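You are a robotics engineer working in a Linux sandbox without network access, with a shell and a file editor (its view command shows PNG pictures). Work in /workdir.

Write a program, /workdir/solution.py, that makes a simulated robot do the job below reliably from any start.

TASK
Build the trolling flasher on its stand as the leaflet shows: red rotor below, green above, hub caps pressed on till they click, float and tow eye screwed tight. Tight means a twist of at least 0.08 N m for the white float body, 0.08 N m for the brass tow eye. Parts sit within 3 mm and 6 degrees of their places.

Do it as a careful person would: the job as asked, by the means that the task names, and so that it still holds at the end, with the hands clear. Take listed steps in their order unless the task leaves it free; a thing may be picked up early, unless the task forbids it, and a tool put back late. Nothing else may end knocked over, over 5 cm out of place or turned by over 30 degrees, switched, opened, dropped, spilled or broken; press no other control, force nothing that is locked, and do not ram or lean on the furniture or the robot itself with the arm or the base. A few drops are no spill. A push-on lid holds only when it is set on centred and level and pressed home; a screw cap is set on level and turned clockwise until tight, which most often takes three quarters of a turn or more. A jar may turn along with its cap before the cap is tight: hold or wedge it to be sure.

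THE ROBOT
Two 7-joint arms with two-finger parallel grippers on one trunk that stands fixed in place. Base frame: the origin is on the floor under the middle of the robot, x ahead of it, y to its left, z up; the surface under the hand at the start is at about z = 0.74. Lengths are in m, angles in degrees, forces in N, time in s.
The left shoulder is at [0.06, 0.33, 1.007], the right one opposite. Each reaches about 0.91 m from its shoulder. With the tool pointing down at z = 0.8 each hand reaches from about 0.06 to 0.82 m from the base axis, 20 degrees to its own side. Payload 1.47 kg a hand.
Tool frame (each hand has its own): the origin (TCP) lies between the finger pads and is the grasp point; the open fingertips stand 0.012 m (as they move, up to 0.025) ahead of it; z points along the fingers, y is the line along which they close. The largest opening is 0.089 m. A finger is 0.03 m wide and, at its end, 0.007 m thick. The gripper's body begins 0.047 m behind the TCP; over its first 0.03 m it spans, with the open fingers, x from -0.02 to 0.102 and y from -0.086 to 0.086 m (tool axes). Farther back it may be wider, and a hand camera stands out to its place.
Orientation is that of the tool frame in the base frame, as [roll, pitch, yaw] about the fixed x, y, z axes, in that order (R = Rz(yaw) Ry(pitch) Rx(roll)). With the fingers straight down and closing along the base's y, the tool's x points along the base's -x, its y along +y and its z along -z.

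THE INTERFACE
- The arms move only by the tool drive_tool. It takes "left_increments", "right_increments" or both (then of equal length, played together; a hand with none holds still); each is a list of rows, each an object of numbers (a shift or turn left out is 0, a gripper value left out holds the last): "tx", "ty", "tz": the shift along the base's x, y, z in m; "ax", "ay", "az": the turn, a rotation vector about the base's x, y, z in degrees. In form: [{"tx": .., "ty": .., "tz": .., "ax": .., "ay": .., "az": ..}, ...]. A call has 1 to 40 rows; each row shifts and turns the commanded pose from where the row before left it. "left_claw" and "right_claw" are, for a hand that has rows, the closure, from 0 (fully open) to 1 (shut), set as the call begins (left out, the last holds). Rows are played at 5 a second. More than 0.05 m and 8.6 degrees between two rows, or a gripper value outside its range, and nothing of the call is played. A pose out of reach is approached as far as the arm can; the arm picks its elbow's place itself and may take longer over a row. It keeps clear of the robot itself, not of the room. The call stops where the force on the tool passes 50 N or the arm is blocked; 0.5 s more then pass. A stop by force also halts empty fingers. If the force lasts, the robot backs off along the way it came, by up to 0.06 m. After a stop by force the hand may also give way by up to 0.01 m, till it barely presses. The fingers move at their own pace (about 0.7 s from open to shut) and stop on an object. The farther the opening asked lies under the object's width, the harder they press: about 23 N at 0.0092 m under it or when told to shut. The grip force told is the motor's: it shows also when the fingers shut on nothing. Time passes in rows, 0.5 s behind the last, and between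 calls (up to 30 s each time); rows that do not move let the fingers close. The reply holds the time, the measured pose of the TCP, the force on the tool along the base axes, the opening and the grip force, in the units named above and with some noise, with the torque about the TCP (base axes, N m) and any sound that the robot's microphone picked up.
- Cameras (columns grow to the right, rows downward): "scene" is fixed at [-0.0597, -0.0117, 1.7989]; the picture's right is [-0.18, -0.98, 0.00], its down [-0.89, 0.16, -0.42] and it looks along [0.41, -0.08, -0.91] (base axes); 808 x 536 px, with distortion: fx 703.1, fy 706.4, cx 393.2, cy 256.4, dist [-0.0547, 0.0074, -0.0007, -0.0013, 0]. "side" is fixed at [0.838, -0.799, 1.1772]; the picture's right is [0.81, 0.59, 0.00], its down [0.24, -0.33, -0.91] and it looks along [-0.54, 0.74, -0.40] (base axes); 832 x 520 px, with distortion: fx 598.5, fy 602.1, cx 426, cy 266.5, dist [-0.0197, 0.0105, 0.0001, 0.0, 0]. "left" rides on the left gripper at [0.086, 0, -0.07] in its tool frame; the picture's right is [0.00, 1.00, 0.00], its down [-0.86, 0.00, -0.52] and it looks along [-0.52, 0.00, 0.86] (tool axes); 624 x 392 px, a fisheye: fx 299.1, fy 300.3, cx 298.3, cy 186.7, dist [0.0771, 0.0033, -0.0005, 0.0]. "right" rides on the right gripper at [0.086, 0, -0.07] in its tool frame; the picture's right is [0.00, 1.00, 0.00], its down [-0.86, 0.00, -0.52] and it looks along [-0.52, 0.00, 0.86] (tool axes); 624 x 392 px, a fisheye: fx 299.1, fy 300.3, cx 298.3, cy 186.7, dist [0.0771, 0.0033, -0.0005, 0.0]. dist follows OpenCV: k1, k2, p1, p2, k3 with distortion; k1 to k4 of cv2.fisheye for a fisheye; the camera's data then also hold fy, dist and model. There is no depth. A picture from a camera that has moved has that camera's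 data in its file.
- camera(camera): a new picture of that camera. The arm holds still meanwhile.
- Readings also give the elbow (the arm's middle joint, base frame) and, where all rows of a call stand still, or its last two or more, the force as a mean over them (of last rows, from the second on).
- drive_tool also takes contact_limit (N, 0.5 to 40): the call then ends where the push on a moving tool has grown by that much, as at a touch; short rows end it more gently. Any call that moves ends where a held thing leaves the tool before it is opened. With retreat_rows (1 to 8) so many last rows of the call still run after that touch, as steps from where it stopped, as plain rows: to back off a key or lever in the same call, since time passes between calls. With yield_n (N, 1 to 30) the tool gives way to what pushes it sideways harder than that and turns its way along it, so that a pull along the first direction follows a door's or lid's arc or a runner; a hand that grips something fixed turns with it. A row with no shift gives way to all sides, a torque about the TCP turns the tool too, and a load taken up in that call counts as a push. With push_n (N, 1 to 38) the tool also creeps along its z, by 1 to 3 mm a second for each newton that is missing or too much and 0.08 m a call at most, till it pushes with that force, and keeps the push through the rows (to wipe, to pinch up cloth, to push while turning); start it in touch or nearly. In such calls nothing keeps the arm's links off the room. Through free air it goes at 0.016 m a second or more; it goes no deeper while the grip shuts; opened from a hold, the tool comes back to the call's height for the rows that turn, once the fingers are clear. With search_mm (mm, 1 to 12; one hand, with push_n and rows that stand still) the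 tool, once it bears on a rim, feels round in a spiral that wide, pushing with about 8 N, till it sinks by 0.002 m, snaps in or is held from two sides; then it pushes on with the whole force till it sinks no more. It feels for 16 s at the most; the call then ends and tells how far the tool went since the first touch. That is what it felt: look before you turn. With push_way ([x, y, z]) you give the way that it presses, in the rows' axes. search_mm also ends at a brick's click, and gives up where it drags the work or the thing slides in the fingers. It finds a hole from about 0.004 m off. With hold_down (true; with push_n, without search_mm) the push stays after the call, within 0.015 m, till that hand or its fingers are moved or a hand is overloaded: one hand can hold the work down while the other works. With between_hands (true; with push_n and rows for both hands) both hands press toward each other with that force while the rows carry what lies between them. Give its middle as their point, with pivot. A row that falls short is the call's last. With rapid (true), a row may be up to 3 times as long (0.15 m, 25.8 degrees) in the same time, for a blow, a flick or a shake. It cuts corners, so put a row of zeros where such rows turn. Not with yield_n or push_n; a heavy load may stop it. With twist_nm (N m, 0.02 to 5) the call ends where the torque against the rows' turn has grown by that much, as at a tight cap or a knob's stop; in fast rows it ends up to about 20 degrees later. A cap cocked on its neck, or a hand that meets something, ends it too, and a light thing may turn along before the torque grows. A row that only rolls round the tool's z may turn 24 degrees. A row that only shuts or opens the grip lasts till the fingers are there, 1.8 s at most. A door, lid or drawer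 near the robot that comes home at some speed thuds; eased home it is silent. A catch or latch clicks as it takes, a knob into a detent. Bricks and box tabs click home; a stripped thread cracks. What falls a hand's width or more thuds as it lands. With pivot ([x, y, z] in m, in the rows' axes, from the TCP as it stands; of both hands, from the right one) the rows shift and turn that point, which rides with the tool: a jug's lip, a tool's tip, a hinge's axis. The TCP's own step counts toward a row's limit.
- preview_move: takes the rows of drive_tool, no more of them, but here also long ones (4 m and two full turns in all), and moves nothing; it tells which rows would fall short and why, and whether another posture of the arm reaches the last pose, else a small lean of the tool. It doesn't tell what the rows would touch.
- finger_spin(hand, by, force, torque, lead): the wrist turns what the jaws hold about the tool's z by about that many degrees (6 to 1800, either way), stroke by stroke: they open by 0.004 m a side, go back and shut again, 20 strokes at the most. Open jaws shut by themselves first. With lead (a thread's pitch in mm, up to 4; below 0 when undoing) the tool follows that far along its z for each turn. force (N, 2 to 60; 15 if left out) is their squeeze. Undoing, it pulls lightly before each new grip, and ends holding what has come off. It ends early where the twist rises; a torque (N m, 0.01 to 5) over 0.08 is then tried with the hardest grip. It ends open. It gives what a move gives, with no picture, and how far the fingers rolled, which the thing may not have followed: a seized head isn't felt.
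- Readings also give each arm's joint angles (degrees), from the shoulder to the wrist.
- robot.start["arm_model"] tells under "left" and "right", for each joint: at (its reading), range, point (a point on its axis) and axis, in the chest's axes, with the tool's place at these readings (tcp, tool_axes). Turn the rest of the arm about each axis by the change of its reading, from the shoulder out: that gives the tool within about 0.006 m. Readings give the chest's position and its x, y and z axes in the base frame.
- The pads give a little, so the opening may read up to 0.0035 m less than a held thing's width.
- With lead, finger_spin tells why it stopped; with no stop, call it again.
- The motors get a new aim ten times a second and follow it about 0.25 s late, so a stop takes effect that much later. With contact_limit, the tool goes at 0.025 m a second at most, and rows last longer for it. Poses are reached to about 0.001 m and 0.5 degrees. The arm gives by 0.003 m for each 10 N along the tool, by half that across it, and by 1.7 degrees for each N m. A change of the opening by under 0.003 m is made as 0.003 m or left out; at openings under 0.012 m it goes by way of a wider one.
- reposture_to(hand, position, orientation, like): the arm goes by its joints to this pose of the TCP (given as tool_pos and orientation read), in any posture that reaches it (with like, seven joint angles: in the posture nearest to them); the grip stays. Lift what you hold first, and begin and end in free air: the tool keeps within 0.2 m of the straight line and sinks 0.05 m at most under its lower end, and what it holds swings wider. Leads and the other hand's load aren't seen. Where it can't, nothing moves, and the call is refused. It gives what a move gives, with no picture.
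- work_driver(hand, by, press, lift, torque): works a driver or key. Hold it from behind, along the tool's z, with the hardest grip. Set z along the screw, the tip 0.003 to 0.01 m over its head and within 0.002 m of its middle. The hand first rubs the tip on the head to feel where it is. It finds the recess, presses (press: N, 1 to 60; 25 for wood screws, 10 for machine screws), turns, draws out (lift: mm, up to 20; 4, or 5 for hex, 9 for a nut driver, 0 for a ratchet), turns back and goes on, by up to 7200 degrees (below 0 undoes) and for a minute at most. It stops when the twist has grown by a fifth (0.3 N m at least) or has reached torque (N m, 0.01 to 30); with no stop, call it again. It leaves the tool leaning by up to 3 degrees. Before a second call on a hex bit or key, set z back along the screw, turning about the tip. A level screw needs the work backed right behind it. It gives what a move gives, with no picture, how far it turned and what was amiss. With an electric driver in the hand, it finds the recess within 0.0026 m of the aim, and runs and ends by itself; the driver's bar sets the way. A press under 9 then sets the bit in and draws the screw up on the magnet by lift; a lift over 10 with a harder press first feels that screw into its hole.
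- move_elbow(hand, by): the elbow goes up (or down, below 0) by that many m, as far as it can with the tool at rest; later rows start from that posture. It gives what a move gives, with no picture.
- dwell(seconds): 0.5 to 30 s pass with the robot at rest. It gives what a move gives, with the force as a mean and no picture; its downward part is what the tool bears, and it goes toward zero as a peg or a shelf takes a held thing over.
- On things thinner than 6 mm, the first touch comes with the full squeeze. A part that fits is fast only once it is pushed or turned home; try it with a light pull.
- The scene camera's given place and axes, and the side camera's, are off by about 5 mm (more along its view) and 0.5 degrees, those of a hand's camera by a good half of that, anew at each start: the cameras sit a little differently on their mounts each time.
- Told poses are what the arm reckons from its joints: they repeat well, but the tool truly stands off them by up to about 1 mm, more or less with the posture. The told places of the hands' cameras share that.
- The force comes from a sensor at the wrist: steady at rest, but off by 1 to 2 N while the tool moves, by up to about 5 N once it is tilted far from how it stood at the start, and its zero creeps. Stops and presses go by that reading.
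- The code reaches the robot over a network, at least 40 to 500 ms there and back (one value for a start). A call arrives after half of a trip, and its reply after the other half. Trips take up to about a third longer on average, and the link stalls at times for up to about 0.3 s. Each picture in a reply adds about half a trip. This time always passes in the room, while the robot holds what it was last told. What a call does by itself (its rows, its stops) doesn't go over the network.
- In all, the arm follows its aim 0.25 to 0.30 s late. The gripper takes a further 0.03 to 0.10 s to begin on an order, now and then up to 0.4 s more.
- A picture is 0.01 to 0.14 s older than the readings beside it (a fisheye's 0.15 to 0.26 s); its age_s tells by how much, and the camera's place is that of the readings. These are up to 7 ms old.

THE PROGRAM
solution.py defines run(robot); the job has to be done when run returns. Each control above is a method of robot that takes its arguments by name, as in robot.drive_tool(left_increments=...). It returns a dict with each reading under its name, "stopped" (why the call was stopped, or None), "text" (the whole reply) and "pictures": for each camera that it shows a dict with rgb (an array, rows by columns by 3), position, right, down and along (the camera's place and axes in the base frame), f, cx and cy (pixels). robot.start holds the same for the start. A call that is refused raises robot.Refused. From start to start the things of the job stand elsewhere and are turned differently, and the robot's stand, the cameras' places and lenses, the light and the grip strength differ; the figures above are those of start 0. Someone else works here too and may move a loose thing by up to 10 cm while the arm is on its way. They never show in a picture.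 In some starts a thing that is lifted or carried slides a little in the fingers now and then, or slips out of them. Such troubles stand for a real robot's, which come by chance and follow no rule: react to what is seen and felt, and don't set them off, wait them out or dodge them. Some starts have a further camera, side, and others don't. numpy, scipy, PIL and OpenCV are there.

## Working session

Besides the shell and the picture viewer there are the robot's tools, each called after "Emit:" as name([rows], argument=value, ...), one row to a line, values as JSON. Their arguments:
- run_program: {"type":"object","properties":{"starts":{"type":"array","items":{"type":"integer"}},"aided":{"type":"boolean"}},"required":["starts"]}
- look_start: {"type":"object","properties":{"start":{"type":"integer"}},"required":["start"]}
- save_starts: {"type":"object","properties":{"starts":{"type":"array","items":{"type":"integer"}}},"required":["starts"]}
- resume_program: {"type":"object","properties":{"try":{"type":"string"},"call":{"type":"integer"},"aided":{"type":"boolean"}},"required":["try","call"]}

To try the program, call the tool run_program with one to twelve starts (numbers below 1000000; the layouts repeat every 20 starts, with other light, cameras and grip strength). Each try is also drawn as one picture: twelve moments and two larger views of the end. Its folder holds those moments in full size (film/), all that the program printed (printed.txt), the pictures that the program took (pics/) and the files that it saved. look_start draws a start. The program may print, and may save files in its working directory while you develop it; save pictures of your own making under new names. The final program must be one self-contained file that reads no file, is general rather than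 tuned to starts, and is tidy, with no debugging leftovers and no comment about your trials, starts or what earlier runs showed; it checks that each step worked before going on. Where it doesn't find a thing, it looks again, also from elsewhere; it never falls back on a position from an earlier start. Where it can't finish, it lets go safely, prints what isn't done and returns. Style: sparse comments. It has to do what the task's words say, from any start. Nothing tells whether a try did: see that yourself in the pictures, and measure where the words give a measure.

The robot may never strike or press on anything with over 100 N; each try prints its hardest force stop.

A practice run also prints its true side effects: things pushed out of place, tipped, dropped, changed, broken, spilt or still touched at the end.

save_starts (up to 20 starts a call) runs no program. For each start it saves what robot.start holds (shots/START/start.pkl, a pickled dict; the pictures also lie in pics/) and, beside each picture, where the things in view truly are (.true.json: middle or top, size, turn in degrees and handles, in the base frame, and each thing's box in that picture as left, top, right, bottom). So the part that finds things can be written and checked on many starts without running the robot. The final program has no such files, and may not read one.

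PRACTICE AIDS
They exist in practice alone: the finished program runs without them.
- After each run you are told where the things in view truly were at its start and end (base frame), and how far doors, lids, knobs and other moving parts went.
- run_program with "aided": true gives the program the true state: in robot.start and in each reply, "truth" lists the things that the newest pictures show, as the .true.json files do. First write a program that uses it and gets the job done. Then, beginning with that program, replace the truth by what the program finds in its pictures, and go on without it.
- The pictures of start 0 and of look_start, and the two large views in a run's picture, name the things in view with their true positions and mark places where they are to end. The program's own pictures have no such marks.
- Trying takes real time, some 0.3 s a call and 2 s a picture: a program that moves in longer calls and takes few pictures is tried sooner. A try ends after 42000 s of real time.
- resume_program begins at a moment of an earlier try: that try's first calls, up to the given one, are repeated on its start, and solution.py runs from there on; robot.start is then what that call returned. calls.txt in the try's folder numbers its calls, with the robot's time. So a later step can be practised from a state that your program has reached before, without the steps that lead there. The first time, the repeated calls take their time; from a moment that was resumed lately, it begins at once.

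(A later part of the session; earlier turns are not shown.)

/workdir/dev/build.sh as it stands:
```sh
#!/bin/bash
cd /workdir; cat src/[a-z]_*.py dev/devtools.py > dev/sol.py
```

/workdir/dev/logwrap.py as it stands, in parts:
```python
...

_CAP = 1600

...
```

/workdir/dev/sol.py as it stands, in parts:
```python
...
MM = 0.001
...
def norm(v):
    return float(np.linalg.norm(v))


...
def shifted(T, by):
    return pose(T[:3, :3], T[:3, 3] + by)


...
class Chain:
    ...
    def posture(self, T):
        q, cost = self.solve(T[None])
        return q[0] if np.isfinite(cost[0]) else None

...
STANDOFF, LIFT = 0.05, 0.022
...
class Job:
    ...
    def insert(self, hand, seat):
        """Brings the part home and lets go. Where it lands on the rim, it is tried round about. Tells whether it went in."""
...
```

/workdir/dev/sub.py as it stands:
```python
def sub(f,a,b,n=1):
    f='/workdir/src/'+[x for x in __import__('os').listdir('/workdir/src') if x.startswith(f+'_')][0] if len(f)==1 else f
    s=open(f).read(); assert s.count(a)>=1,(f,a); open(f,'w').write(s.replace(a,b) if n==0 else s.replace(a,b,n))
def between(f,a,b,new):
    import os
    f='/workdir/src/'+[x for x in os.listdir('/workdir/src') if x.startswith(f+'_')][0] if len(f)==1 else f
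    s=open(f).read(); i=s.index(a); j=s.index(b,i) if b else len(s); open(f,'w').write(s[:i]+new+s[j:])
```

```bash
cd /workdir && sed -n 1,360p src/l_job.py
```

```text
# ----------------------------------------------------------------- the job

PARKS = [(0.42, 0.38, 0.97), (0.36, 0.45, 1.0), (0.3, 0.42, 1.08), (0.3, 0.6, 1.0), (0.15, 0.62, 1.08)]
IN_HAND = (3, 0.6, 3, 1.5, 8, 1.5)
# Where a part is tried, one after the other, until it goes in.
PECKS = [0.9 * MM * math.sqrt(k) * turn(Z * 137.5 * k) @ X for k in range(14)]


def perch(x, y, z):
    return pointing_down(180, [x, y, z]) @ pose(turn(Y * 15))


def landmarks(shape, T):
    return apply(T, shape.cloud[::len(shape.cloud) // 30 + 1])


def borne_out(verdict, colours=0.7, edges=0.35):
    return verdict[1] > colours and verdict[2] > edges


def fit_held(hand, views, play):
    """The held part's pose, with the views' offsets. Where it does not fit at once, it has slid along the pads."""
    kind, T, axes = hand.held, hand.T @ hand.grip, hand.T[:3, :3]
    pads = apply(hand.T, Z * 0.018)

    def fit(start):
        S, offsets = refine(kind.shape, start, views, (8, 4, 3, 2, 2), IN_HAND, axes, play, apply(inv(start), pads))
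        return judge(kind.shape, S, views, offsets), unspun(kind, S, T), offsets

    best = fit(T)
    if not borne_out(best[0], 0.88, 0.6):
        slid = np.array([shifted(turned(T, turn(axes[:, 1] * a), pads), axes @ [x, 0, z] * MM)
                         for x, z, a in box(range(-8, 9, 4), range(-4, 13, 4), (-12, 0, 12))])
        merits = rough_merit(kind, slid[:, :3, :3], slid[:, :3, :3] @ kind.core + slid[:, :3, 3], views)
        other = max((fit(S) for S in slid[np.argsort(-merits)[:4]]), key=lambda found: found[0][0])
        note('slid?', best[0][:3], other[0][:3], gap(other[1], T))
        if other[0][0] > best[0][0] + 0.15 * abs(best[0][0]) and other[0][2] > best[0][2] + 0.03:
            best = other
    note('grip', hand.name, (apply(best[1] @ inv(T), pads) - pads) @ axes / MM, turn_of(best[1] @ inv(T)) @ axes, 'judge', *best[0][1:3], 'opening', hand.opening)
    if not borne_out(best[0], 0.45, 0.3):
        raise Setback(f'the {kind.name} is not to be made out in the fingers')
    return best[1:]


def present_grasp(hand):
    return Grasps([(inv(hand.grip), hand.width, 0, True, 0)])


def over(hand, seat, height):
    """The tool's pose that holds the part at this height over the seat."""
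    return shifted(seat, seat[:3, 2] * height) @ inv(hand.grip)


def height_over(hand, seat):
    return apply(inv(seat) @ hand.T, hand.grip[:3, 3])[2]


def swivel_opening(hand):
    """How far the fingers open to be clear of their part, also while they turn round it."""
    return hand.width + {'eye': 34, 'float': 10}.get(hand.held.sort, 2 * LEEWAY)


def moved_much(kind, A, B):
    return norm(apply(A, kind.core) - apply(B, kind.core)) > 3 * MM or gap(A, B)[1] > 6


class Job:
    def __init__(self, robot):
        self.rig = Rig(robot)
        self.hands = list(self.rig.hands.values())
        self.room, self.tower, self.loose = None, Tower(None), []
        self.surveys, self.surveyed, self.undone = 0, False, []
        self.offered, self.unseen, self.slack = None, False, False
        self.start_afresh()

    def start_afresh(self):
        self.setbacks, self.since, self.misses, self.fastened = 0, 0, [], False
        for hand in self.hands:
            hand.tried = []

    @property
    def holder(self):
        return next((hand for hand in self.hands if hand.held), None)

    def bodies(self, but=None):
        """The parts, with the next one on its seat as long as it may be there unseen."""
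        unseen = [(self.tower.wanted.shape, self.room.stand @ self.offered)] if self.unseen and not self.holder else []
        return bodies_of(thing for thing in self.loose + self.tower.parts if thing is not but) + unseen

    def space(self, hand=None, but=None):
        return Space(self.room, self.bodies(but), [hand.other.stance()] if hand else [])

    # Moving about

    def follow(self, hand, goal, roundabout=False):
        legs = self.space(hand).route(hand, goal, roundabout)
        if roundabout: note('roundabout', hand.name, legs and len(legs))
        for T, q in legs or ():
            if q is None:
                hand.glide(T)
            else:
                hand.reposture(T, q)
        return legs is not None

    def park(self, hand, stances=()):
        """Takes the hand out of the way of these stances of the other arm."""
        for roundabout, (x, y, z) in itertools.product((False, True), PARKS):
            goal = perch(x, y * hand.side, z)
            q = hand.chain.posture(goal)
            if q is not None and Space(self.room, self.bodies(), stances).clearance(hand.stance(goal, q), 0.03) > 0.025:
                if gap(hand.T, goal)[0] < 0.01 or self.follow(hand, goal, roundabout):
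                    return

    def get_to(self, hand, goal):
        """Takes the hand to the goal if there is a way. The other makes way if it has to and holds nothing."""
        q = hand.chain.posture(goal)
        if q is None:
            return False
        there = hand.stance(goal, q)
        roomy = hand.other.held or Space(self.room, [], [hand.other.stance()]).from_others(there, 0.02) > 0.015
        if roomy and self.follow(hand, goal):
            return True
        if not hand.other.held:
            note('making way for', hand.name)
            self.park(hand.other, [there])
            if self.follow(hand, goal):
                return True
        note('by way of the park', hand.name)
        self.park(hand, [hand.other.stance()])
        return self.follow(hand, goal) or self.follow(hand, goal, True)

    def travel(self, hand, goal):
        if not self.get_to(hand, goal):
            raise Blocked(f'the {hand.name} hand has no free way')

    def open_up(self, hand):
        if hand.opening < OPEN - 2:
            for rise in (0, 0.02, 0.04, 0.07):
                T = shifted(hand.T, Z * rise)
                if self.space(hand).clearance(hand.stance(T, opening=OPEN), 0.005) > 0.004:
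                    break
            if rise:
                self.travel(hand, T)
            hand.jaws(OPEN)

    # Looking

    def look_at(self, hand, points, bodies, others=None, **wishes):
        """Takes the hand to where its camera shows the points."""
        self.open_up(hand)
        space = Space(self.room, self.bodies(), [] if others is None else others)
        banned = []
        while len(banned) < 6:
            goal = plan_look(hand, points, space, bodies + self.room.fixtures, banned, **wishes)
            if goal is None:
                break
            if self.follow(hand, goal) if hand.other.held else self.get_to(hand, goal):
                return
            note('viewpoint out of reach')
            banned.append(goal)
        raise Blocked('there is no place to look from')

    def view(self, hand, but=None):
        view = hand.look()
        view.blockers = self.room.fixtures + self.bodies(but)
        for shape, T in self.bodies(but) + [(STAND, self.room.stand)]:
            view.claim(shape, T)
        return view

    def scene(self):
        picture = self.rig.robot.camera(camera='scene')['pictures']['scene']
        return View(picture, colour_cast([picture['rgb']]))

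    def find_trays(self):
        views = []
        for x, y in ((0.42, 0.38), (0.48, 0.27), (0.35, 0.22)):
            for hand in self.hands:
                goal = perch(x, y * hand.side, 0.97)
                hand.reposture(goal, hand.chain.posture(goal))
                views += hand.tune([hand.look()])
            ground = Ground(views + [self.scene()])
            if len(ground.trays()) == 2:
                self.room = self.tower.room = Room(ground)
                self.room.trays = [(TRAY, T) for T in ground.trays()]
                return
        raise Setback('the trays are not to be seen')

    def survey(self):
        """Looks over the whole table for the trays, the stand and the parts that are still loose."""
        if self.room is None:
            self.find_trays()
        views, spread = [], 1 + 0.25 * (self.surveys % 3)
        for hand, (_, tray) in zip(self.hands, self.room.trays):
            self.open_up(hand)
            own = []
            for x, y in ((-0.06, -0.15), (0.03, -0.15), (0.03, 0), (-0.06, 0), (-0.06, 0.15), (0.03, 0.15)):
                for z in (0.94, 0.98, 1.02):
                    goal = perch(*(tray[:2, 3] + spread * np.array([x, y * hand.side])), z)
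                    q = hand.chain.posture(goal)
                    if q is not None and self.space().clearance(hand.stance(goal, q), 0.02) > 0.015 and self.get_to(hand, goal):
                        own.append(hand.look())
                        break
            views += hand.tune(own) if self.room.stand is None else own
        self.surveys += 1
        self.map_table(views)
        for view in views:
            view.blockers = self.room.fixtures + bodies_of(self.tower.parts)
            for shape, T in [(STAND, self.room.stand)] + bodies_of(self.tower.parts):
                view.claim(shape, T)
        things = find_things([kind for kind in KINDS.values() if self.tower.needs(kind)], views, self.room)
        self.loose = [thing for thing in things if not self.tower.touches(thing.core)]
        self.surveyed = True
        note('survey', self.room.stand[:2, 3], heading(self.room.stand[:3, 0]), [(t.kind.name, (t.core * 1000).round().astype(int).tolist(), round(angle(t.T[:3, 2], Z)), round(t.merit)) for t in self.loose])

    def map_table(self, views):
        ground = Ground(views + [self.scene()])
        trays, stand = ground.trays(), ground.stand()
        if self.room.stand is None:
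            if len(trays) < 2 or stand is None:
                raise Lost('the trays or the stand are not to be seen')
            self.room = self.tower.room = Room(ground)
            self.room.stand = fit_flat(STAND, stand, views, (0, 90))[1]
        elif stand is not None and gap(stand, self.room.stand)[0] > 0.01:
            yaw = wrap(heading(stand[:3, 0]) - heading(self.room.stand[:3, 0]), 180)
            stand = pose(turn(Z * yaw) @ self.room.stand[:3, :3], stand[:3, 3])
            fits = fit_flat(STAND, stand, views, (0, -90 * np.sign(yaw))), fit_flat(STAND, self.room.stand, views, (0,))
            self.tower.move(max(fits, key=lambda fit: fit[0])[1] @ inv(self.room.stand))
            note('stand refitted', fits[0][0], fits[1][0], self.room.stand[:2, 3])
        if len(trays) == 2:
            self.room.fit_trays(trays, views)

    def two_views(self, points, but, rise):
        hand, views = self.hands[int(points[:, 1].mean() < self.room.stand[1, 3])], []
        for _ in range(2):
            side = views[0].eye - points.mean(0) if views else None
            hiders = bodies_of(thing for thing in self.loose + self.tower.parts if thing is not but)
            self.look_at(hand, points, hiders, side=side, apart_by=45, rise=rise)
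            views.append(self.view(hand, but))
        return views

    def missed(self, thing):
        return sum(norm(thing.core - place) < 0.015 for place in self.misses)

    def examine(self, thing, kind):
        """Measures a loose part from close by, and returns the views."""
        views = self.two_views(landmarks(thing.shape, thing.T), thing, 55)
        doubtful = kind.sort == 'eye' or self.missed(thing) or thing.merit == np.inf
        found = identify({kind, thing.kind}, thing.core, views, self.room, thing, doubtful)
        note('examined', found.kind.name, found.lie, found.merit, 'moved', (found.core - thing.core) / MM, 'tilt', angle(thing.T[:3, 2], Z), angle(found.T[:3, 2], Z), *judge(found.shape, found.T, views)[1:3])
        show('examine ' + thing.kind.name, views, [(found.shape, found.T)], apply(found.T, found.shape.middle), max(0.025, found.shape.radius * 1.2))
        if found.merit < 60:
            self.misses.append(thing.core)
            raise Lost(f'the {thing.kind.name} is not where it was')
        vars(thing).update(vars(found))
        return views

    def likely(self, kind):
        """The loose parts of a kind, or else those that it may have been mistaken for."""
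        ranked = sorted(self.loose, key=lambda thing: -thing.merit / (1 + self.missed(thing)))
        own = [thing for thing in ranked if thing.kind is kind][:self.tower.needs(kind)]
        alike = [thing for thing in ranked if thing.kind.colour == kind.colour and thing not in own
                 and sum(other.kind is thing.kind for other in ranked) > self.tower.needs(thing.kind)]
        return own or alike

    # Taking a part

    def grasp(self, hand, kind, grasps, g, goal, bodies, anyhow=False):
        """Goes in from the standoff and shuts the fingers on the part."""
        width, start = grasps.width[g], backed(goal, (goal[:3, 3] - hand.T[:3, 3]) @ goal[:3, 2])
        space = Space(self.room, bodies)
        gape = max((GAPE, GAPE + 1, GAPE + 2), key=lambda gape: 0.2 * gape + min(
            space.of_bodies(gripper(backed(goal, back), width + 2 * gape)[:1], 0.005) / MM for back in (0, 0.01)))
        hand.drive([start], width + 2 * gape, rest=1)
        hand.feel(goal, 0.005, 5)
        note('at grasp', (hand.T[:3, 3] - goal[:3, 3]) @ goal[:3, :3] / MM, hand.force, 'gape', gape)
        if gap(hand.T, goal)[0] < 2.5 * MM:
            hand.jaws(0)
            note('shut', hand.opening, 'of', width, hand.force, self.rig.reply[hand.name + '_grasp_force'])
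            if hand.opening > 0.5 and (abs(hand.opening - width) < 2.5 or anyhow):
                hand.held, hand.grip, hand.width, hand.sets = kind, inv(grasps.T[g]), hand.opening, grasps.sets[g]
                return
            hand.jaws(max(width, hand.opening) + 2 * gape)
        hand.glide(start)
        raise Lost(f'the fingers missed the {kind.name}')

    def stand_off(self, hand, goal, width):
        """Takes the hand to the start of its way in, with the fingers as wide as there is room for."""
        goal = backed(goal, STANDOFF)
        q = hand.chain.posture(goal)
        if q is None:
            raise Setback(f'the {hand.name} arm does not reach')
        space = Space(self.room, self.bodies(), [hand.other.stance()] if hand.other.held else [])
        opening = next((o for o in (OPEN, 65, 45) if o > width + 2 * GAPE
                        and space.clearance(hand.stance(goal, q, o), 0.008) > 0.007), width + 2 * GAPE)
        if opening < hand.opening - 2:
            hand.jaws(opening)
        self.travel(hand, goal)

    def holds(self, thing, grasps):
        places = twins(thing.kind, thing.T) if grasps is grasps_of(thing.kind) else np.array([thing.T])
        return {hand: Holds(hand, grasps, places, self.space(but=thing), False) for hand in self.hands}

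    def last_look(self, hand, thing, views):
        """A part's pose as the hand that is about to take it sees it."""
        kind, view = thing.kind, self.view(hand, thing)
        if thing.lie == 'built':
            view.claimed[:] = 0
        reaches = (10,) * (thing.lie == 'built') + (5, 3, 2, 2)
        T, offsets = refine(kind.shape, thing.T, [view] + views, reaches, SLACKS[thing.lie], play=0.8)
        T = unspun(kind, shifted(T, offsets[0]), thing.T)
        verdict = judge(kind.shape, T, [view])
        note('last look', (apply(T, kind.core) - thing.core) / MM, gap(T, thing.T)[1], *verdict[1:3])
        show('last look', [view], [(kind.shape, T)], thing.core)
        if not borne_out(verdict, 0.5 if kind.sort == 'eye' else 0.65, 0.3):
            raise Lost(f'the {kind.name} has been moved')
        return T

    def pick(self, thing, views, plan):
        """Takes hold of a part as planned."""
        kind, (_, hand, grasps, g, place, purpose) = thing.kind, plan
        goal = place @ grasps.T[g]
        note('plan', plan[0], hand.name, 'width', grasps.width[g], 'q', grasps.cost[g], 'lean', angle(goal[:3, 2], -Z), purpose, 'model' if grasps is grasps_of(kind) else 'rough')
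        hand.tried.append(goal)
        self.stand_off(hand, goal, grasps.width[g])
        self.misses.append(thing.core)
        T = self.last_look(hand, thing, views)
        self.grasp(hand, kind, grasps, g, T @ inv(thing.T) @ goal, self.bodies(thing) + [(kind.shape, T)], purpose == 'move')
        self.loose.remove(thing)
        self.since = self.setbacks
        return hand

    def lift(self, hand):
        """Raises the held part off what it lies on, or off the rod."""
        low = apply(hand.T @ hand.grip, hand.held.shape.vertices)[:, 2].min()
        threaded = self.tower.parts and norm((hand.T @ hand.grip - self.room.stand)[:2, 3]) < 0.008
        hand.glide(shifted(hand.order, Z * max(LIFT, self.tower.top() + 0.012 - low if threaded else 0)))

    def ends(self, but=None):
        grasps, seats = grasps_of(self.tower.wanted), self.tower.seats()
        return {hand: Holds(hand, grasps, seats, self.space(but=but), True) for hand in self.hands}

    def fetch(self):
        """Picks up the next part. One that is hemmed in is first moved into the open."""
        kind, ends, hemmed = self.tower.wanted, self.ends(), []
        for thing in self.likely(kind):
            views = self.examine(thing, kind)
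            if thing.kind is kind:
                plan = plan_fetch(self.holds(thing, grasps_of(kind)), ends)
                if plan:
                    return self.lift(self.pick(thing, views, plan))
                note('no plan')
                hemmed.append((thing, views))
        for rough, (thing, views) in itertools.product((False, True), hemmed):
            grasps = rough_grasps(kind, thing.T) if rough else grasps_of(kind)
            plan = plan_pick(self.holds(thing, grasps), 'move', lambda hand: 0, lambda hand, g: (0,))
            if plan:
                hand = self.pick(thing, views, plan)
                self.lift(hand)
                self.put_down(hand)
```

```bash
cd /workdir && sed -n 360,700p src/l_job.py
```

```text
                self.put_down(hand)
                raise Setback(f'the {kind.name} had to be moved into the open')
        raise Lost(f'there is no {kind.name} to be had')

    def put_down(self, hand):
        """Lays the held part where there is room, upright if the grip allows."""
        kind, space = hand.held, self.space()
        spots, ups = space.open_spots(), [*(kind.ups or [Z]), -hand.grip[2, :3]]
        for drop, up in itertools.product((0.001, 0.005, 0.012), ups):
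            places = rests(kind, up, spots, drop, space)
            found = len(places) and Holds(hand, present_grasp(hand), places, space, False).exact(0)
            if found and self.get_to(hand, shifted(found[1], Z * 0.03) @ inv(hand.grip)):
                hand.feel(shifted(hand.order, Z * -0.031), 0.003, 3)
                self.loose.append(Thing(kind, hand.T @ hand.grip, merit=np.inf))
                self.offered, self.unseen = None, False
                note('put down', found[1][:3, 3], 'up', up, 'drop', drop / MM, (hand.T @ hand.grip - found[1])[:3, 3] / MM)
                hand.let_go()
                return hand.glide(backed(hand.order, STANDOFF))
        raise Setback(f'there is no place to lay the {kind.name} down')

    def hand_over(self, giver):
        taker, kind, ends = giver.other, giver.held, self.ends()
        grasps = grasps_of(kind)
        found = taking_over(inv(giver.grip), giver.width, ends[taker])
        place = found and plan_meeting(giver, grasps.T[found[1]], grasps.width[found[1]], self.space())
        if place is None:
            self.put_down(giver)
            raise Setback(f'the {kind.name} cannot be handed over as it is held')
        g = found[1]
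        note('hand over', found[0], 'width', grasps.width[g], 'q', grasps.cost[g], 'at', place[:3, 3])
        self.open_up(taker)
        self.travel(giver, place @ inv(giver.grip))
        self.stand_off(taker, giver.T @ giver.grip @ grasps.T[g], grasps.width[g])
        views, before = [taker.look(), giver.look()], giver.T @ giver.grip
        T, offsets = fit_held(giver, views, 0.8)
        show('hand over', views, [(kind.shape, T)], apply(T, kind.core), 0.04)
        giver.grip = inv(giver.T) @ shifted(T, offsets[1])
        if moved_much(kind, giver.T @ giver.grip, before) and taking_over(inv(giver.grip), giver.width, ends[taker], g) is None:
            raise Setback(f'the {kind.name} has slid in the fingers')
        T = shifted(T, offsets[0])
        self.grasp(taker, kind, grasps, g, T @ grasps.T[g], [(kind.shape, T)] + gripper(T @ inv(giver.grip), giver.opening))
        giver.let_go()
        giver.glide(backed(giver.order, STANDOFF))

    # Setting it on

    def seat_for(self, hand, seats):
        """The seat on which the hand can set its part as it holds it, or None."""
        if hand.held.sort in SCREWED:
            seats = seats[np.abs(hand.chain.roll(seats @ inv(hand.grip))) < 45]
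        found = hand.sets and len(seats) and Holds(hand, present_grasp(hand), seats, self.space(), True).exact(0)
        return found[1] if found else None

    def sight(self, views, loose):
        """Finds the tower in the views, and lines them up with the first. Returns how far off its model is."""
        F = pose(None, [*self.room.stand[:2, 3], self.tower.top()])
        shape, rest = self.tower.landmark(F)
        for view in views:
            view.blockers = rest + loose

        def fit(spin):
            T, offsets = refine(shape, F @ pose(turn(Z * spin)), views, (10, 5, 3, 2, 2), (4, 4, 0.7, 1, 1, 8), play=1.0,
                                pivot=np.zeros(3))
            return judge(shape, T, views, offsets), T, offsets

        best = fit(0)
        for spins in self.tower.spins():
            if not borne_out(best[0], 0.85, 0.62):
                other = max(map(fit, spins), key=lambda found: found[0][0])
                note('spun?', best[0][:3], other[0][:3], turn_of(other[1]))
                best = other if other[0][0] > best[0][0] + 0.02 * abs(best[0][0]) else best
        verdict, T, offsets = best
        note('sight', (T[:3, 3] + offsets[0] - F[:3, 3]) / MM, turn_of(T), 'apart', (offsets[1] - offsets[0]) / MM, *verdict[1:3])
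        if not borne_out(verdict, 0.62, 0.3):
            show('no tower', views, [(shape, T)], F[:3, 3], 0.06)
            raise Lost('the stand is not as it was')
        T = shifted(T, offsets[0])
        for view, offset in zip(views, offsets):
            view.trim = offsets[0] - offset
            view.T, view.blockers = shifted(view.T, view.trim), rest + [(shape, T)]
        return T @ inv(F)

    def aim(self, hand):
        """Measures the held part and the tower against each other. Returns the sighting and its views."""
        views = [hand.look(), hand.other.look()]
        D = self.sight(views, [(hand.held.shape, hand.T @ hand.grip)])
        hand.grip = inv(hand.T) @ fit_held(hand, views, 0.25)[0]
        show('aim ' + hand.held.name, views, [(hand.held.shape, hand.T @ hand.grip), views[0].blockers[-1]], apply(hand.T, hand.grip[:3, 3]), 0.035, 360)
        return D, views

    def watch(self, hand, seat):
        """Takes the other hand to where it sees the part go in, out of the way of all that follows."""
        entry, T = self.tower.entry(), seat @ inv(hand.grip)
        mouth = apply(seat, Z * entry)
        poses = [shifted(T, Z * h) for h in np.linspace(0, entry + 0.035, 3 + int(entry / 0.02))]
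        if hand.held.sort in SCREWED:
            poses += [turned(shifted(T, Z * h), turn(Z * a), mouth) for h in (0, 0.035) for a in range(-90, 91, 30) if a]
        self.look_at(hand.other, mouth + box((-0.005, 0.005), (-0.005, 0.005), (0, 0.004, 0.009)),
                     bodies_of(self.tower.parts) + gripper(shifted(T, Z * (entry + 0.004)), hand.width),
                     [hand.stance(S, opening=swivel_opening(hand)) for S in poses],
                     side=apply(hand.T, MOUNT[:3, 3]) - mouth, rise=30)

    def set_on(self, hand, nominal):
        kind, grip, above = hand.held, hand.grip, over(hand, nominal, self.tower.entry() + 0.022)
        if (backed(hand.other.T, 0.1) - self.room.stand)[1, 3] * hand.other.side < 0.03:
            self.park(hand.other, [hand.stance()])
        self.travel(hand, above)
        self.watch(hand, nominal)
        D, views = self.aim(hand)
        if gap(D @ nominal, nominal)[0] > 0.007 or kind.sort == 'vane' and abs(heading(D[:3, 0])) > 6:
            self.tower.follow(D)
            raise Setback('the tower has shifted')
        if moved_much(kind, grip, hand.grip) and self.seat_for(hand, np.array([nominal])) is None:
            raise Setback(f'the {kind.name} has slid in the fingers')
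        self.offered = inv(self.room.stand) @ nominal
        if not self.insert(hand, D @ nominal):
            hand.glide(shifted(hand.order, Z * 0.015))
            raise Setback(f'the {kind.name} does not go in')
        later = [hand.look(), hand.other.look()]
        for view, before in zip(later, views):
            view.T, view.blockers = shifted(view.T, before.trim), before.blockers
        T = self.find_on_tower(later, [D @ nominal], [0])
        if T is None and kind.sort == 'eye' and self.fastened:
            T = D @ nominal
        if T is None or not self.accept(T, D):
            self.tower.follow(D)
            if not self.mend():
                raise Lost(f'the {kind.name} is not in its place')

    def insert(self, hand, seat):
        """Brings the part home and lets go. Where it lands on the rim, it is tried round about. Tells whether it went in."""
        entry, screwed = self.tower.entry(), hand.held.sort in SCREWED
        hand.drive(line(hand.order, over(hand, seat, entry + 0.004), 0.01), rest=5 * screwed)
        free = hand.force[2]
        note('before descent', apply(inv(seat) @ hand.T, hand.grip[:3, 3]) / MM, 'entry', entry / MM, 'lean', angle(hand.T[:3, 2], -Z), free)
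        for offset in PECKS:
            place = shifted(seat, offset)
            if offset.any():
                raised, height = shifted(hand.order, Z * 0.003), max(height_over(hand, seat) + 0.003, entry + 0.002)
                hand.drive([raised] + line(raised, over(hand, place, height), 0.01, 8))
            mouth = over(hand, place, max(entry - 0.008, 0))
            hand.drive(line(hand.order, mouth, 0.0015) + line(mouth, over(hand, place, -0.002), 0.003), contact_limit=6)
            note('down', apply(inv(seat) @ hand.T, hand.grip[:3, 3]) / MM, hand.force)
            if screwed and self.screw_on(hand, seat, free):
                return True
            if not screwed and height_over(hand, seat) < entry - 0.003:
                self.push_home(hand, seat)
                return True
        return False

    def screw_on(self, hand, seat, free):
        """Screws the part down if it has taken the thread, so that a light pull feels the tower's weight."""
        turning, opening, turns = Turning(hand, seat), swivel_opening(hand), 4.2 if hand.held.sort == 'float' else 6
        turning.to(90, 8, 0.0015, twist_nm=0.1)
        down = hand.order
        hand.drive([shifted(down, Z * 0.0055)], rest=6)
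        note('pulled', turning.reached, hand.force[2] - free)
        if hand.force[2] > free - 0.8:
            return False
        with hand.leaving(opening, seat[:3, 2] * 0.035):
            hand.drive([down])
            self.fastened = turning.screw(180, opening, turns)
        return True

    def push_home(self, hand, seat):
        """Pushes a part that has gone in onto its seat. One that jams on a rod slides down when it is let go."""
        sort, height, axis = hand.held.sort, height_over(hand, seat), seat[:3, 2]
        with hand.leaving(hand.width + 2 * LEEWAY, axis * 0.035):
            if sort == 'cap':
                self.fastened = self.press(hand, seat)
            elif sort in ('keel', 'vane') and height > 0.002:
                hand.feel(shifted(hand.order, axis * -(height + 0.004)), 0.0015, 13)
                note('pushed on', height_over(hand, seat) / MM, hand.force)

    def press(self, hand, seat):
        """Presses a cap on. Tells whether it clicked."""
        for offset in PECKS[:5]:
            if height_over(hand, seat) > 0.004:
                hand.let_go(hand.width + 2 * LEEWAY + 2)
                hand.drive([shifted(hand.order, Z * 0.005)], rest=3)
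                hand.feel(over(hand, shifted(seat, offset), 0.001), 0.003, 6)
                hand.jaws(0)
                note('freed', height_over(hand, seat) / MM, hand.opening)
        if height_over(hand, seat) > 0.004:
            return False
        self.rig.sounds = ''
        for limit in (22, 31, 40):
            hand.feel(shifted(hand.order, seat[:3, 2] * -0.036), 0.001, limit)
            note('pressed', limit, hand.T[:3, 3] / MM, self.rig.sounds)
            if 'snap' in self.rig.sounds or 'click' in self.rig.sounds:
                return True
        return False

    def tighten(self):
        """Turns the topmost part tight with a new grip: the float by its body, as its thin rod slips in the fingers."""
        part = self.tower.parts[-1]
        plans = {hand: plan_stroke(hand, part, self.space(but=part)) for hand in self.hands}
        hand = min(plans, key=lambda hand: plans[hand][0])
        (cost, stroke), (grasp, span) = plans[hand], WRENCHES[part.kind.sort]
        note('wrench', hand.name, cost, stroke[0][1], stroke[-1][1])
        if cost == np.inf:
            raise Setback(f'the {part.kind.name} cannot be reached')
        self.park(hand.other, [hand.stance(T, q, OPEN) for T, q in stroke])
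        self.stand_off(hand, stroke[0][0], grasp.width[0])
        shift = apply(self.last_look(hand, part, []), part.kind.core) - part.core
        T = shifted(part.T, shift)
        self.grasp(hand, part.kind, grasp, 0, shifted(stroke[0][0], shift), self.bodies(part))
        opening = swivel_opening(hand)
        with hand.leaving(opening, Z * 0.02):
            self.slack = not Turning(hand, T, span / 2).screw(span, opening, 5)
        hand.glide(backed(hand.order, STANDOFF))
        if self.slack:
            raise Setback(f'the {part.kind.name} does not get tight')
        self.start_afresh()

    # Checking

    def find_on_tower(self, views, seats, heights):
        """The pose of the next part, if the views show it on or over one of the seats."""
        kind, fits = self.tower.wanted, []
        lean = 4 if kind.sort == 'vane' else 2
        for seat, height in itertools.product(seats, heights):
            for spin in range(0, 180, 30) if kind.sort == 'eye' else [0]:
                T = seat @ pose(turn(Z * spin), Z * height)
                for reaches in (8, 4, 3), (2, 2):
                    T, offsets = refine(kind.shape, T, views, reaches, (2, 2, 4, lean, lean, 15), play=0.4, pivot=np.zeros(3))
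                    T = best_spin(kind, T, views) if kind.sort == 'hub' and reaches[0] > 2 else T
                fits.append((judge(kind.shape, T, views, offsets), T, seat))
        verdict, T, seat = max(fits, key=lambda fit: fit[0][0])
        note('on tower', kind.name, (inv(seat) @ T)[:3, 3] / MM, turn_of(inv(seat) @ T), *verdict[1:3])
        show('placed ' + kind.name, views, [(kind.shape, T), views[0].blockers[-1]], apply(seat, Z * 0.01), 0.04, 360)
        return T if borne_out(verdict, 0.5, 0.4) else None

    def accept(self, T, D):
        """Counts the next part as built if it sits, and is fast where it has to be."""
        kind = self.tower.wanted
        seat = min(self.tower.seats(), key=lambda seat: sum(gap(D @ seat, T)))
        unheard = kind.sort == 'cap' and not self.fastened
        if not sits(kind, T, D @ seat) or unheard and self.setbacks < 4:
            return False
        self.undone += [f'no click from the {kind.name}'] * unheard
        spin = heading((inv(D) @ T @ inv(seat))[:3, 0]) if kind.sort in ('hub', 'eye') else 0
        self.tower.parts.append(Thing(kind, seat @ pose(turn(Z * spin)), 'built'))
        self.tower.follow(D)
        self.loose = [thing for thing in self.loose if not self.tower.touches(thing.core)]
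        self.offered, self.unseen = None, False
        self.slack = kind.sort in SCREWED and not self.fastened
        self.start_afresh()
        return True

    def mend(self):
        """Looks whether the next part is on the tower, and goes on from there if it is."""
        kind, seats, entry = self.tower.wanted, self.tower.seats(), self.tower.entry()
        seats = seats if kind.sort == 'vane' else seats[:1]
        self.loose, self.unseen = [thing for thing in self.loose if thing.lie != 'built'], True
        views = self.two_views(np.vstack([apply(T, box((-0.01, 0.01), (-0.01, 0.01), (0.005, 0.012))) for T in seats]), None, 35)
        self.unseen = False
        for view in views:
            view.claimed[:] = 0
        D = self.sight(views, [(kind.shape, seats[0])] * (kind.sort != 'vane'))
        T = self.find_on_tower(views, D @ seats, np.arange(0, entry + 0.002, 0.007))
        if T is None:
            self.tower.follow(D)
            return False
        if self.accept(T, D):
            return True
        thing, seat = Thing(kind, T, 'built'), D @ seats[0]
        self.loose = [thing] + [other for other in self.loose if norm(other.core - thing.core) > 0.012]
        plan = plan_fetch(self.holds(thing, grasps_of(kind)), self.ends(thing))
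        if not plan:
            raise Lost(f'the {kind.name} is stuck on the tower')
        hand = self.pick(thing, views, plan)
        if kind.sort == 'cap' and plan.purpose == 'set' and height_over(hand, seat) < entry - 0.003:
            self.push_home(hand, seat)
        else:
            self.lift(hand)
        raise Setback(f'the {kind.name} did not sit right')

    # The whole of it

    def advance(self):
        """Takes the next part one stage further."""
        hand = self.holder
        if hand and (not self.surveyed or self.setbacks - self.since > 2):
            return self.put_down(hand)
        if not self.surveyed:
            return self.survey()
        checkpoint(self)
        if hand:
            seat = self.seat_for(hand, self.tower.seats())
            return self.hand_over(hand) if seat is None else self.set_on(hand, seat)
        if self.slack and (self.setbacks < 3 or self.tower.complete):
            return self.tighten()
        if self.offered is None or not self.mend():
            self.fetch()

    def regroup(self):
        for hand in 2 * self.hands:
            self.park(hand, [hand.other.stance()])

    def withdraw(self, hand):
        for move in (self.put_down, self.park) if hand.held else (self.park,):
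            try:
                move(hand)
            except (Setback, self.rig.robot.Refused):
                if hand.held:
                    hand.held = None
                    hand.feel(shifted(hand.order, Z * -0.3), 0.01, 4)
                    hand.let_go()

    def build(self):
        trouble, blocked = None, False
        while (self.slack or not self.tower.complete) and self.setbacks < 9:
            try:
                if blocked:
                    blocked = False
                    self.regroup()
                self.advance()
            except (Setback, self.rig.robot.Refused) as setback:
                note('SETBACK', type(setback).__name__, setback)
                trouble, self.setbacks = setback, self.setbacks + 1
                self.surveyed &= not isinstance(setback, Lost)
                blocked, self.unseen = isinstance(setback, Blocked), self.offered is not None
        for hand in self.hands if self.room else ():
            self.withdraw(hand)
        left = [f'tightening the {part.kind.name}' for part in self.tower.parts[-1:] if self.slack]
        left += [name for name, _ in STEPS[len(self.tower.parts):]]
        if left:
            self.undone.append(', '.join(left) + f' ({trouble})')
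        print('Not done: ' + '; '.join(self.undone) if self.undone else 'The flasher is built.')


def run(robot):
    resumed(Job, robot).build()
```

```bash
cd /workdir && cat > tmp/ed.py <<'EOF'
import sys
sys.path.insert(0,'/workdir/dev')
from sub import sub,between
sub('h', "bad = (np.linalg.norm(miss, axis=1) > 0.005) | (room.min(1) < 9) | (q[:, 3] < 30)",
 "bad = (np.linalg.norm(miss, axis=1) > 0.005) | (room.min(1) < 9) | (q[:, 3] < 30) | (np.abs(q[:, 2]) > 35)")
sub('j', """        if near > 0.7 * MM and self.hand.chain.posture(shifted(T, STANDOFF * way)) is not None:
""", """        before = self.hand.chain.posture(shifted(T, STANDOFF * way)) if near > 0.7 * MM else None
        if before is not None and np.abs(before - q).max() < 45:
""")
EOF
python tmp/ed.py && sed -i 's/_CAP = 1600/_CAP = 2800/' dev/logwrap.py && dev/build.sh && cat dev/mock.py
```

```text
import sys; sys.path.insert(0,'/workdir/dev')
from util import *
import sol, copy, os
RGB={RED:(150,35,30),GREEN:(35,110,55),PINK:(190,70,105),GOLD:(160,125,35),ORANGE:(200,110,50),PALE:(185,178,168),GREY:(48,46,44),WOOD:(170,135,92),MAT:(80,94,79)}
class Refused(Exception): pass
class Mock:
    Refused=Refused
    def __init__(s,n,seed=0):
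        s.start=pickle.load(open(f'/workdir/shots/{n}/start.pkl','rb')); s.room,s.things=load_state(f'/workdir/tmp/world{n}.pkl')
        keep=[]
        for k in KINDS.values(): keep+=sorted([t for t in s.things if t.kind is k],key=lambda t:-t.merit)[:sum(a==k.name for a,_ in STEPS)]
        s.things=keep
        s.chain={h:x.chain for h,x in Rig(s).hands.items()}; s.rng=np.random.default_rng(seed)
        s.q={h:np.array(s.start[h+'_joint angles']) for h in HANDS}; s.T={h:toolpose(s.start,h) for h in HANDS}
        s.o={h:88.9 for h in HANDS}; s.held={h:None for h in HANDS}; s.t=0; s.n=0; s.pics=0; s.rays={}; s.turns={}; s.F={h:np.zeros(3) for h in HANDS}; s.M={h:np.zeros(3) for h in HANDS}; s.aim=float(os.environ.get('AIM',0)); s.err={}; s.on={}; s.slip=float(os.environ.get('SLIP',0)); s.slide=float(os.environ.get('SLIDE',0)); s.mover=float(os.environ.get('MOVE',0))
    def reply(s,stopped=None,**k):
        s.n+=1; sol._state['n']=s.n; sol._state['time']=s.t
        r={'stopped':stopped,'text':'','time':s.t}
        for h in HANDS:
            r.update({h+'_tool_pos':s.T[h][:3,3].copy(),h+'_orientation':Rotation.from_matrix(s.T[h][:3,:3]).as_euler('xyz',degrees=True),h+'_joint angles':s.q[h].copy(),
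                      h+'_opening':s.o[h]*MM,h+'_wrist_force':s.F[h]+s.rng.normal(size=3)*0.2,h+'_moment':s.M[h]+s.rng.normal(size=3)*0.012,h+'_grasp_force':0})
        return {**r,**k}
    def put(s,h,T):
        old,s.T[h]=s.T[h],T; s.F[h]=np.zeros(3); s.M[h]=np.zeros(3)
        if not s.held[h]: return
        t,G=s.held[h]
        if id(t) not in s.turns: t.T=T@G; return
        a=-turn_of(T@inv(old))[2]; tq=0.015+0.003*max(0,s.turns[id(t)]+a-1400)
        if s.o[h]<7 and t.kind.sort=='float' and tq>0.035: a,tq=0,0.035
        s.turns[id(t)]+=a; t.T=turned(t.T,turn(Z*-a),t.T[:3,3]); t.T[2,3]=TABLE+dict(STEPS)[t.kind.name]*MM+3.6*MM*max(0,1-s.turns[id(t)]/1400)
        d=(T@G)[:3,3]-t.T[:3,3]; s.F[h]=Z*np.clip(-d[2]*3000,-1.6,20); s.M[h]=Z*tq*(s.turns[id(t)]>1400 or a>0)
        if norm(d)>0.008: print('  DRAG',s.n,h,d.round(3))
        if tq>0.22: print('  STRIP',s.n,tq)
    def audit(s,h,what):
        held=[x[0] for x in s.held.values() if x]; o=OTHER[h]
        sp=Space(s.room,bodies_of(t for t in s.things if t not in held))
        st=Stance(s.chain[h],s.T[h],s.q[h],s.o[h]); so=Stance(s.chain[o],s.T[o],s.q[o],s.o[o])
        c=min(sp.of_bodies(st.bodies,0.005),apart(st.bodies,so.bodies,0.005),Space(s.room,[],[so]).of_arms(st,0.005)+0.01)
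        if c<-0.8*MM: print('  HIT',s.n,h,what,round(c/MM,1))
    def floor(s,h):
        t=s.held[h][0]
        if t.kind.sort=='bead' and t.T[2,2]<-0.9: t.T=twins(t.kind,t.T)[-1]; s.held[h]=(t,inv(s.T[h])@t.T)
        low=apply(t.T,t.shape.vertices)[:,2].min()
        if norm((t.T[:3,3]-s.room.stand[:3,3])[:2])<0.025 and t.T[2,2]>0.98:
            hs=[z for n,z in STEPS if n==t.kind.name and not (t.kind.sort=='bead' and any(x is not t and x.kind is t.kind and abs(x.T[2,3]+0.006*x.T[2,2]-0.006-TABLE-z*MM)<0.003 and norm((x.T-s.room.stand)[:2,3])<0.01 for x in s.things))]
            off=(t.T-s.room.stand)[:2,3]; off=(off if t.kind.sort!='vane' else min(((t.T-S@pose(None,[HOLE_RADIUS,0,0]))[:2,3] for x in s.things if x.kind.sort=='hub' for S in twins(x.kind,x.T)),key=norm))+s.err.setdefault(id(t),s.rng.normal(size=2)*s.aim*MM); z=t.T[2,3]-TABLE
            top={'keel':32,'vane':min(hs)+10}.get(t.kind.sort,103 if min(hs)<100 else 207.7)*MM
            if z<top-0.0015: s.err[id(t)]=s.err[id(t)]*0; s.on[id(t)]=True
            elif z>top+0.003: s.on[id(t)]=False
            if norm(off)>1.4*MM and not s.on.get(id(t)): return z-top
            return z-(min(hs)+3.6*(t.kind.sort in('float','eye')))*MM
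        return s.room.support(apply(t.T,t.shape.vertices)).min()
    def drive_tool(s,**k):
        h=next(h for h in HANDS if h+'_increments' in k); rows=k[h+'_increments']; assert 1<=len(rows)<=40; stopped=None; m0=s.M[h][2]; late=0
        if h+'_claw' in k:
            o=88.9*(1-k[h+'_claw']); s.t+=0.6
            if s.held[h] and o>s.o[h]+1:
                if not s.held[OTHER[h]] and id(s.held[h][0]) not in s.turns:
                    t=s.held[h][0]; f=s.floor(h); t.T=shifted(t.T,-Z*f)
                s.held[h]=None; s.put(h,s.T[h])
            if o<s.o[h] and not s.held[h]:
                for t in s.things:
                    p=apply(inv(s.T[h])@t.T,t.shape.cloud)/MM; tip=finger_tip(o); p=p[(abs(p[:,0])<14.7)&(p[:,2]<tip-1.2)&(p[:,2]>tip-40)&(abs(p[:,1])<s.o[h]/2)]
                    if len(p)>2 and np.ptp(p[:,1])>o:
                        o=np.ptp(p[:,1])+0.1
                        if not s.held[OTHER[h]] and id(t) not in s.turns: t.T=shifted(t.T,-s.T[h][:3,1]*(p[:,1].max()+p[:,1].min())/2*MM)
                        s.held[h]=(t,inv(s.T[h])@t.T); break
            if not(s.held[h] and o<s.o[h]-20 and False): s.o[h]=o
        for r in rows:
            d=np.array([r.get(a,0) for a in('tx','ty','tz','ax','ay','az')],float); assert norm(d[:3])<=0.05 and (norm(d[3:])<=8.6*(1+2*bool(k.get('rapid'))) or norm(d[3:])<=24 and abs(unit(d[3:])@s.T[h][:3,2])>0.999),d
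            T=pose(turn(d[3:])@s.T[h][:3,:3],s.T[h][:3,3]+d[:3]); q,c=s.chain[h].descend(s.q[h][None],T[None]); s.t+=0.2
            if gap(s.chain[h].forward(q)[0][0],T)[0]>0.006: print('  REACH',s.n,h); break
            s.q[h]=q[0]; s.put(h,T); s.audit(h,'rows')
            if s.held[h] and 'contact_limit' in k and d[2]<0 and s.floor(h)<0:
                t=s.held[h][0]; s.put(h,shifted(T,-Z*s.floor(h))); stopped="touch row's line"
                if t.kind.sort in SCREWED and norm((t.T-s.room.stand)[:2,3])<0.004 and t.T[2,3]-TABLE<dict(STEPS)[t.kind.name]*MM+0.004: s.turns[id(t)]=0
                break
            if 'twist_nm' in k and s.M[h][2]-m0>k['twist_nm']:
                late+=1
                if late>2: stopped="twist row's line"; break
            if norm(d[:3])>0.005 and s.trouble(h): stopped='the held thing left the tool'; break
        s.t+=0.6; return s.reply(stopped,**({'heard':'snap'} if stopped and k.get('contact_limit',0)>25 else {}))
    def scatter(s,t,xy):
        ups=[*t.kind.ups,*({'vane':[unit([-0.2,0.28,0.94]),unit([-0.1,0.95,0.28])],'float':[unit([0.99,0,-0.14])]}.get(t.kind.sort,[]))]; up=ups[s.rng.integers(len(ups))]
        sp=Space(s.room,bodies_of(x for x in s.things if x is not t))
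        for r in np.arange(0,0.3,0.002):
            p=np.r_[xy+s.rng.normal(size=2)*r,TABLE]
            for z in (0,0.012):
                R=turn(Z*s.rng.uniform(0,360))@swing(up,Z); T=pose(R,p+Z*(z-((t.shape.vertices-t.shape.middle)@up).min())-R@t.shape.middle); P=apply(T,t.shape.cloud)
                if sp.of_points(P).min()>-0.2*MM and s.room.allows(P).all() and s.room.support(apply(T,t.shape.middle)[None]*[1,1,0]+[0,0,TABLE+z+0.001])[0]<0.002 and p[0]>0.25:
                    t.T=T; t.lie='free'; print('  scatter',s.n,t.kind.name,t.core.round(3),round(angle(T[:3,2],Z))); return
    def trouble(s,h):
        if s.rng.random()<s.mover:
            free=[t for t in s.things if norm((t.T-s.room.stand)[:2,3])>0.03 and all(not x or x[0] is not t for x in s.held.values())]
            if free:
                t=min(free,key=lambda t:norm(t.core-s.T[h][:3,3])); s.scatter(t,t.core[:2]+s.rng.normal(size=2)*0.04)
        if not s.held[h] or s.held[OTHER[h]]: return False
        t,G=s.held[h]
        if s.floor(h)<0.015 or norm((t.T-s.room.stand)[:2,3])<0.006: return False
        if s.rng.random()<s.slide:
            G=shifted(turned(G,turn(Y*s.rng.normal()*10),Z*0.018),np.array([s.rng.normal()*2,0,abs(s.rng.normal())*2])*MM); s.held[h]=(t,G); s.put(h,s.T[h]); print('  slide',s.n,t.kind.name)
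        if s.rng.random()<s.slip:
            s.held[h]=None; s.o[h]=0; s.scatter(t,t.core[:2]); return True
    def reposture_to(s,hand,position,orientation,like):
        a,b=s.q[hand],np.array(like); s.t+=1.1+abs(a-b).max()/55
        for f in np.linspace(0,1,12)[1:-1]:
            s.q[hand]=a+f*(b-a); s.put(hand,s.chain[hand].forward(s.q[hand][None])[0][0]); s.audit(hand,'swing')
        s.q[hand]=b; s.put(hand,pose(Rotation.from_euler('xyz',orientation,degrees=True).as_matrix(),np.array(position)+s.rng.normal(size=3)*0.0003)); return s.reply('the held thing left the tool' if s.trouble(hand) else None)
    def finger_spin(s,hand,**k):
        if s.held[hand]:
            s.put(hand,shifted(s.T[hand],-Z*(s.floor(hand)+0.004))); s.held[hand]=None; s.o[hand]+=8
        s.t+=10; return s.reply('tight')
    def dwell(s,seconds): s.t+=seconds; return s.reply()
    def camera(s,camera):
        p=dict(s.start['pictures'][camera]); s.pics+=1; s.t+=0.25
        if camera in HANDS:
            C=s.T[camera]@MOUNT; p.update(position=C[:3,3],right=C[:3,0],down=C[:3,1],along=C[:3,2])
        v=View(p); W,H=v.size
        if camera not in s.rays: s.rays[camera]=(v.rays(np.dstack(np.meshgrid(np.arange(W),np.arange(H))))@v.T[:3,:3]).astype(np.float32)
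        rays=s.rays[camera]@v.T[:3,:3].T.astype(np.float32); depth=np.where(rays[...,2]<-0.01,(TABLE-v.eye[2])/np.minimum(rays[...,2],-0.01),9); im=np.zeros((H,W,3),np.float32)+RGB[MAT]
        P=v.eye+rays*depth[...,None]; im[(s.room.heights[Ground.cells(P)]>TABLE)|(depth>2)]=(170,160,150)
        for shape,T in s.room.fixtures+bodies_of(s.things)+[b for h in HANDS for b in gripper(s.T[h],s.o[h])[:2 if h==camera else 3]]:
            eye=apply(inv(T),v.eye); ends=np.r_[shape.starts,len(shape.planes)]
            for k,(V,c) in enumerate(shape.solids):
                V=apply(T,V)
                if ((V-v.eye)@v.T[:3,2]).min()<0.02: continue
                uv=v.project(np.vstack([V,(V+np.roll(V,1,0))/2,(V+np.roll(V,2,0))/2])); lo=np.maximum(uv.min(0)-6,0).astype(int); hi=np.minimum(uv.max(0)+7,v.size).astype(int)
                if (hi<=lo).any(): continue
                box_=np.s_[lo[1]:hi[1],lo[0]:hi[0]]; r=rays[box_]@T[:3,:3].astype(np.float32); pl=shape.planes[ends[k]:ends[k+1]].astype(np.float32)
                sl=r@pl[:,:3].T; t=-(pl[:,:3]@eye.astype(np.float32)+pl[:,3])/np.where(sl==0,1e-9,sl); e=np.where(sl<0,t,0); i=e.argmax(-1); e=e.max(-1); hit=(e<np.where(sl<0,9,t).min(-1))&(e<depth[box_])&(e>0)
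                n=pl[i[hit],:3]; col=np.array(RGB[c])*(0.75+0.3*(n@T[:3,:3].T)@unit([0.4,0.25,0.9]))[:,None]
                pt=eye+r[hit]*e[hit][:,None]
                for loop,side in shape.rims:
                    L=loop*MM; ins=(abs((pt-L[0])@side)<1e-4)&(np.cross(np.roll(L,1,0)-L,pt[:,None]-L)@side*np.sign(np.cross(L[-1]-L[0],L.mean(0)-L[0])@side)>0).all(1); col[ins]*=0.4
                im[box_][hit]=col; depth[box_][hit]=e[hit]
        p['rgb']=(cv2.GaussianBlur(im,(0,0),0.6)+s.rng.normal(size=im.shape)*1.5).clip(0,255).astype(np.uint8); s.n+=1
        return {'pictures':{camera:p},'stopped':None}
if __name__=='__main__':
    import os,shutil
    for n in map(int,sys.argv[1:]):
        d=f'/workdir/tmp/mock{n}'; shutil.rmtree(d,ignore_errors=True); os.makedirs(d); os.chdir(d); sol._state['file']='notes.txt'
        if not os.environ.get('SHOW'): sol.show=lambda *a,**k:None
        m=Mock(n,int(os.environ.get('SEED',0))); job=Job(m); t0=time.process_time()
        if not os.environ.get('SURVEY'):
            def survey():
                job.room=job.tower.room=job.room or copy.deepcopy(m.room,{id(x):x for x in(TRAY,KEEL_TRAY)}); job.surveys+=1; job.surveyed=True
                job.loose=[Thing(t.kind,t.T.copy(),t.lie,t.merit) for t in m.things if norm((t.T-m.room.stand)[:2,3])>0.025]
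            job.survey=survey
            for h in job.hands: T=perch(0.42,0.38*h.side,0.97); h.reposture(T,h.chain.posture(T))
        print('start',n,end=' ')
        job.build(); print('  sim',round(m.t),'calls',m.n,'pics',m.pics,'twists',[round(0.015+0.003*(a-1400),2) for a in m.turns.values()],'cpu',round(time.process_time()-t0))
        os.system('grep -h SETBACK notes.txt | head -12')
```

```bash
cd /workdir && export OMP_NUM_THREADS=1 && (python dev/mock.py 16 2 > tmp/mo_a.txt 2>&1 &  python dev/mock.py 7 8 > tmp/mo_b.txt 2>&1; wait); cat tmp/mo_a.txt tmp/mo_b.txt | cut -c1-200
```

```text
start 16 The flasher is built.
  sim 873 calls 549 pics 133 twists [np.float64(0.12), np.float64(0.13)] cpu 78
start 2 The flasher is built.
  sim 912 calls 580 pics 137 twists [np.float64(0.12), np.float64(0.16)] cpu 85
[169 t246 c27] SETBACK Setback the red vane had to be moved into the open
[175 t258 c29] SETBACK Lost the red vane is not where it was
[191 t286 c33] SETBACK Setback the red vane had to be moved into the open
[228 t323 c124] SETBACK Setback the left arm does not reach
[229 t324 c125] SETBACK Setback the left arm does not reach
[230 t325 c125] SETBACK Setback the left arm does not reach
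[467 t705 c162] SETBACK Setback the green vane had to be moved into the open
start 7   HIT 162 left rows -1.5
  HIT 166 left rows -779.7
  HIT 167 left rows -779.7
  HIT 168 left rows -772.0
  HIT 168 left rows -764.1
The flasher is built.
  sim 935 calls 594 pics 145 twists [np.float64(0.17), np.float64(0.13)] cpu 91
start 8 The flasher is built.
  sim 984 calls 627 pics 147 twists [np.float64(0.12), np.float64(0.15)] cpu 94
```

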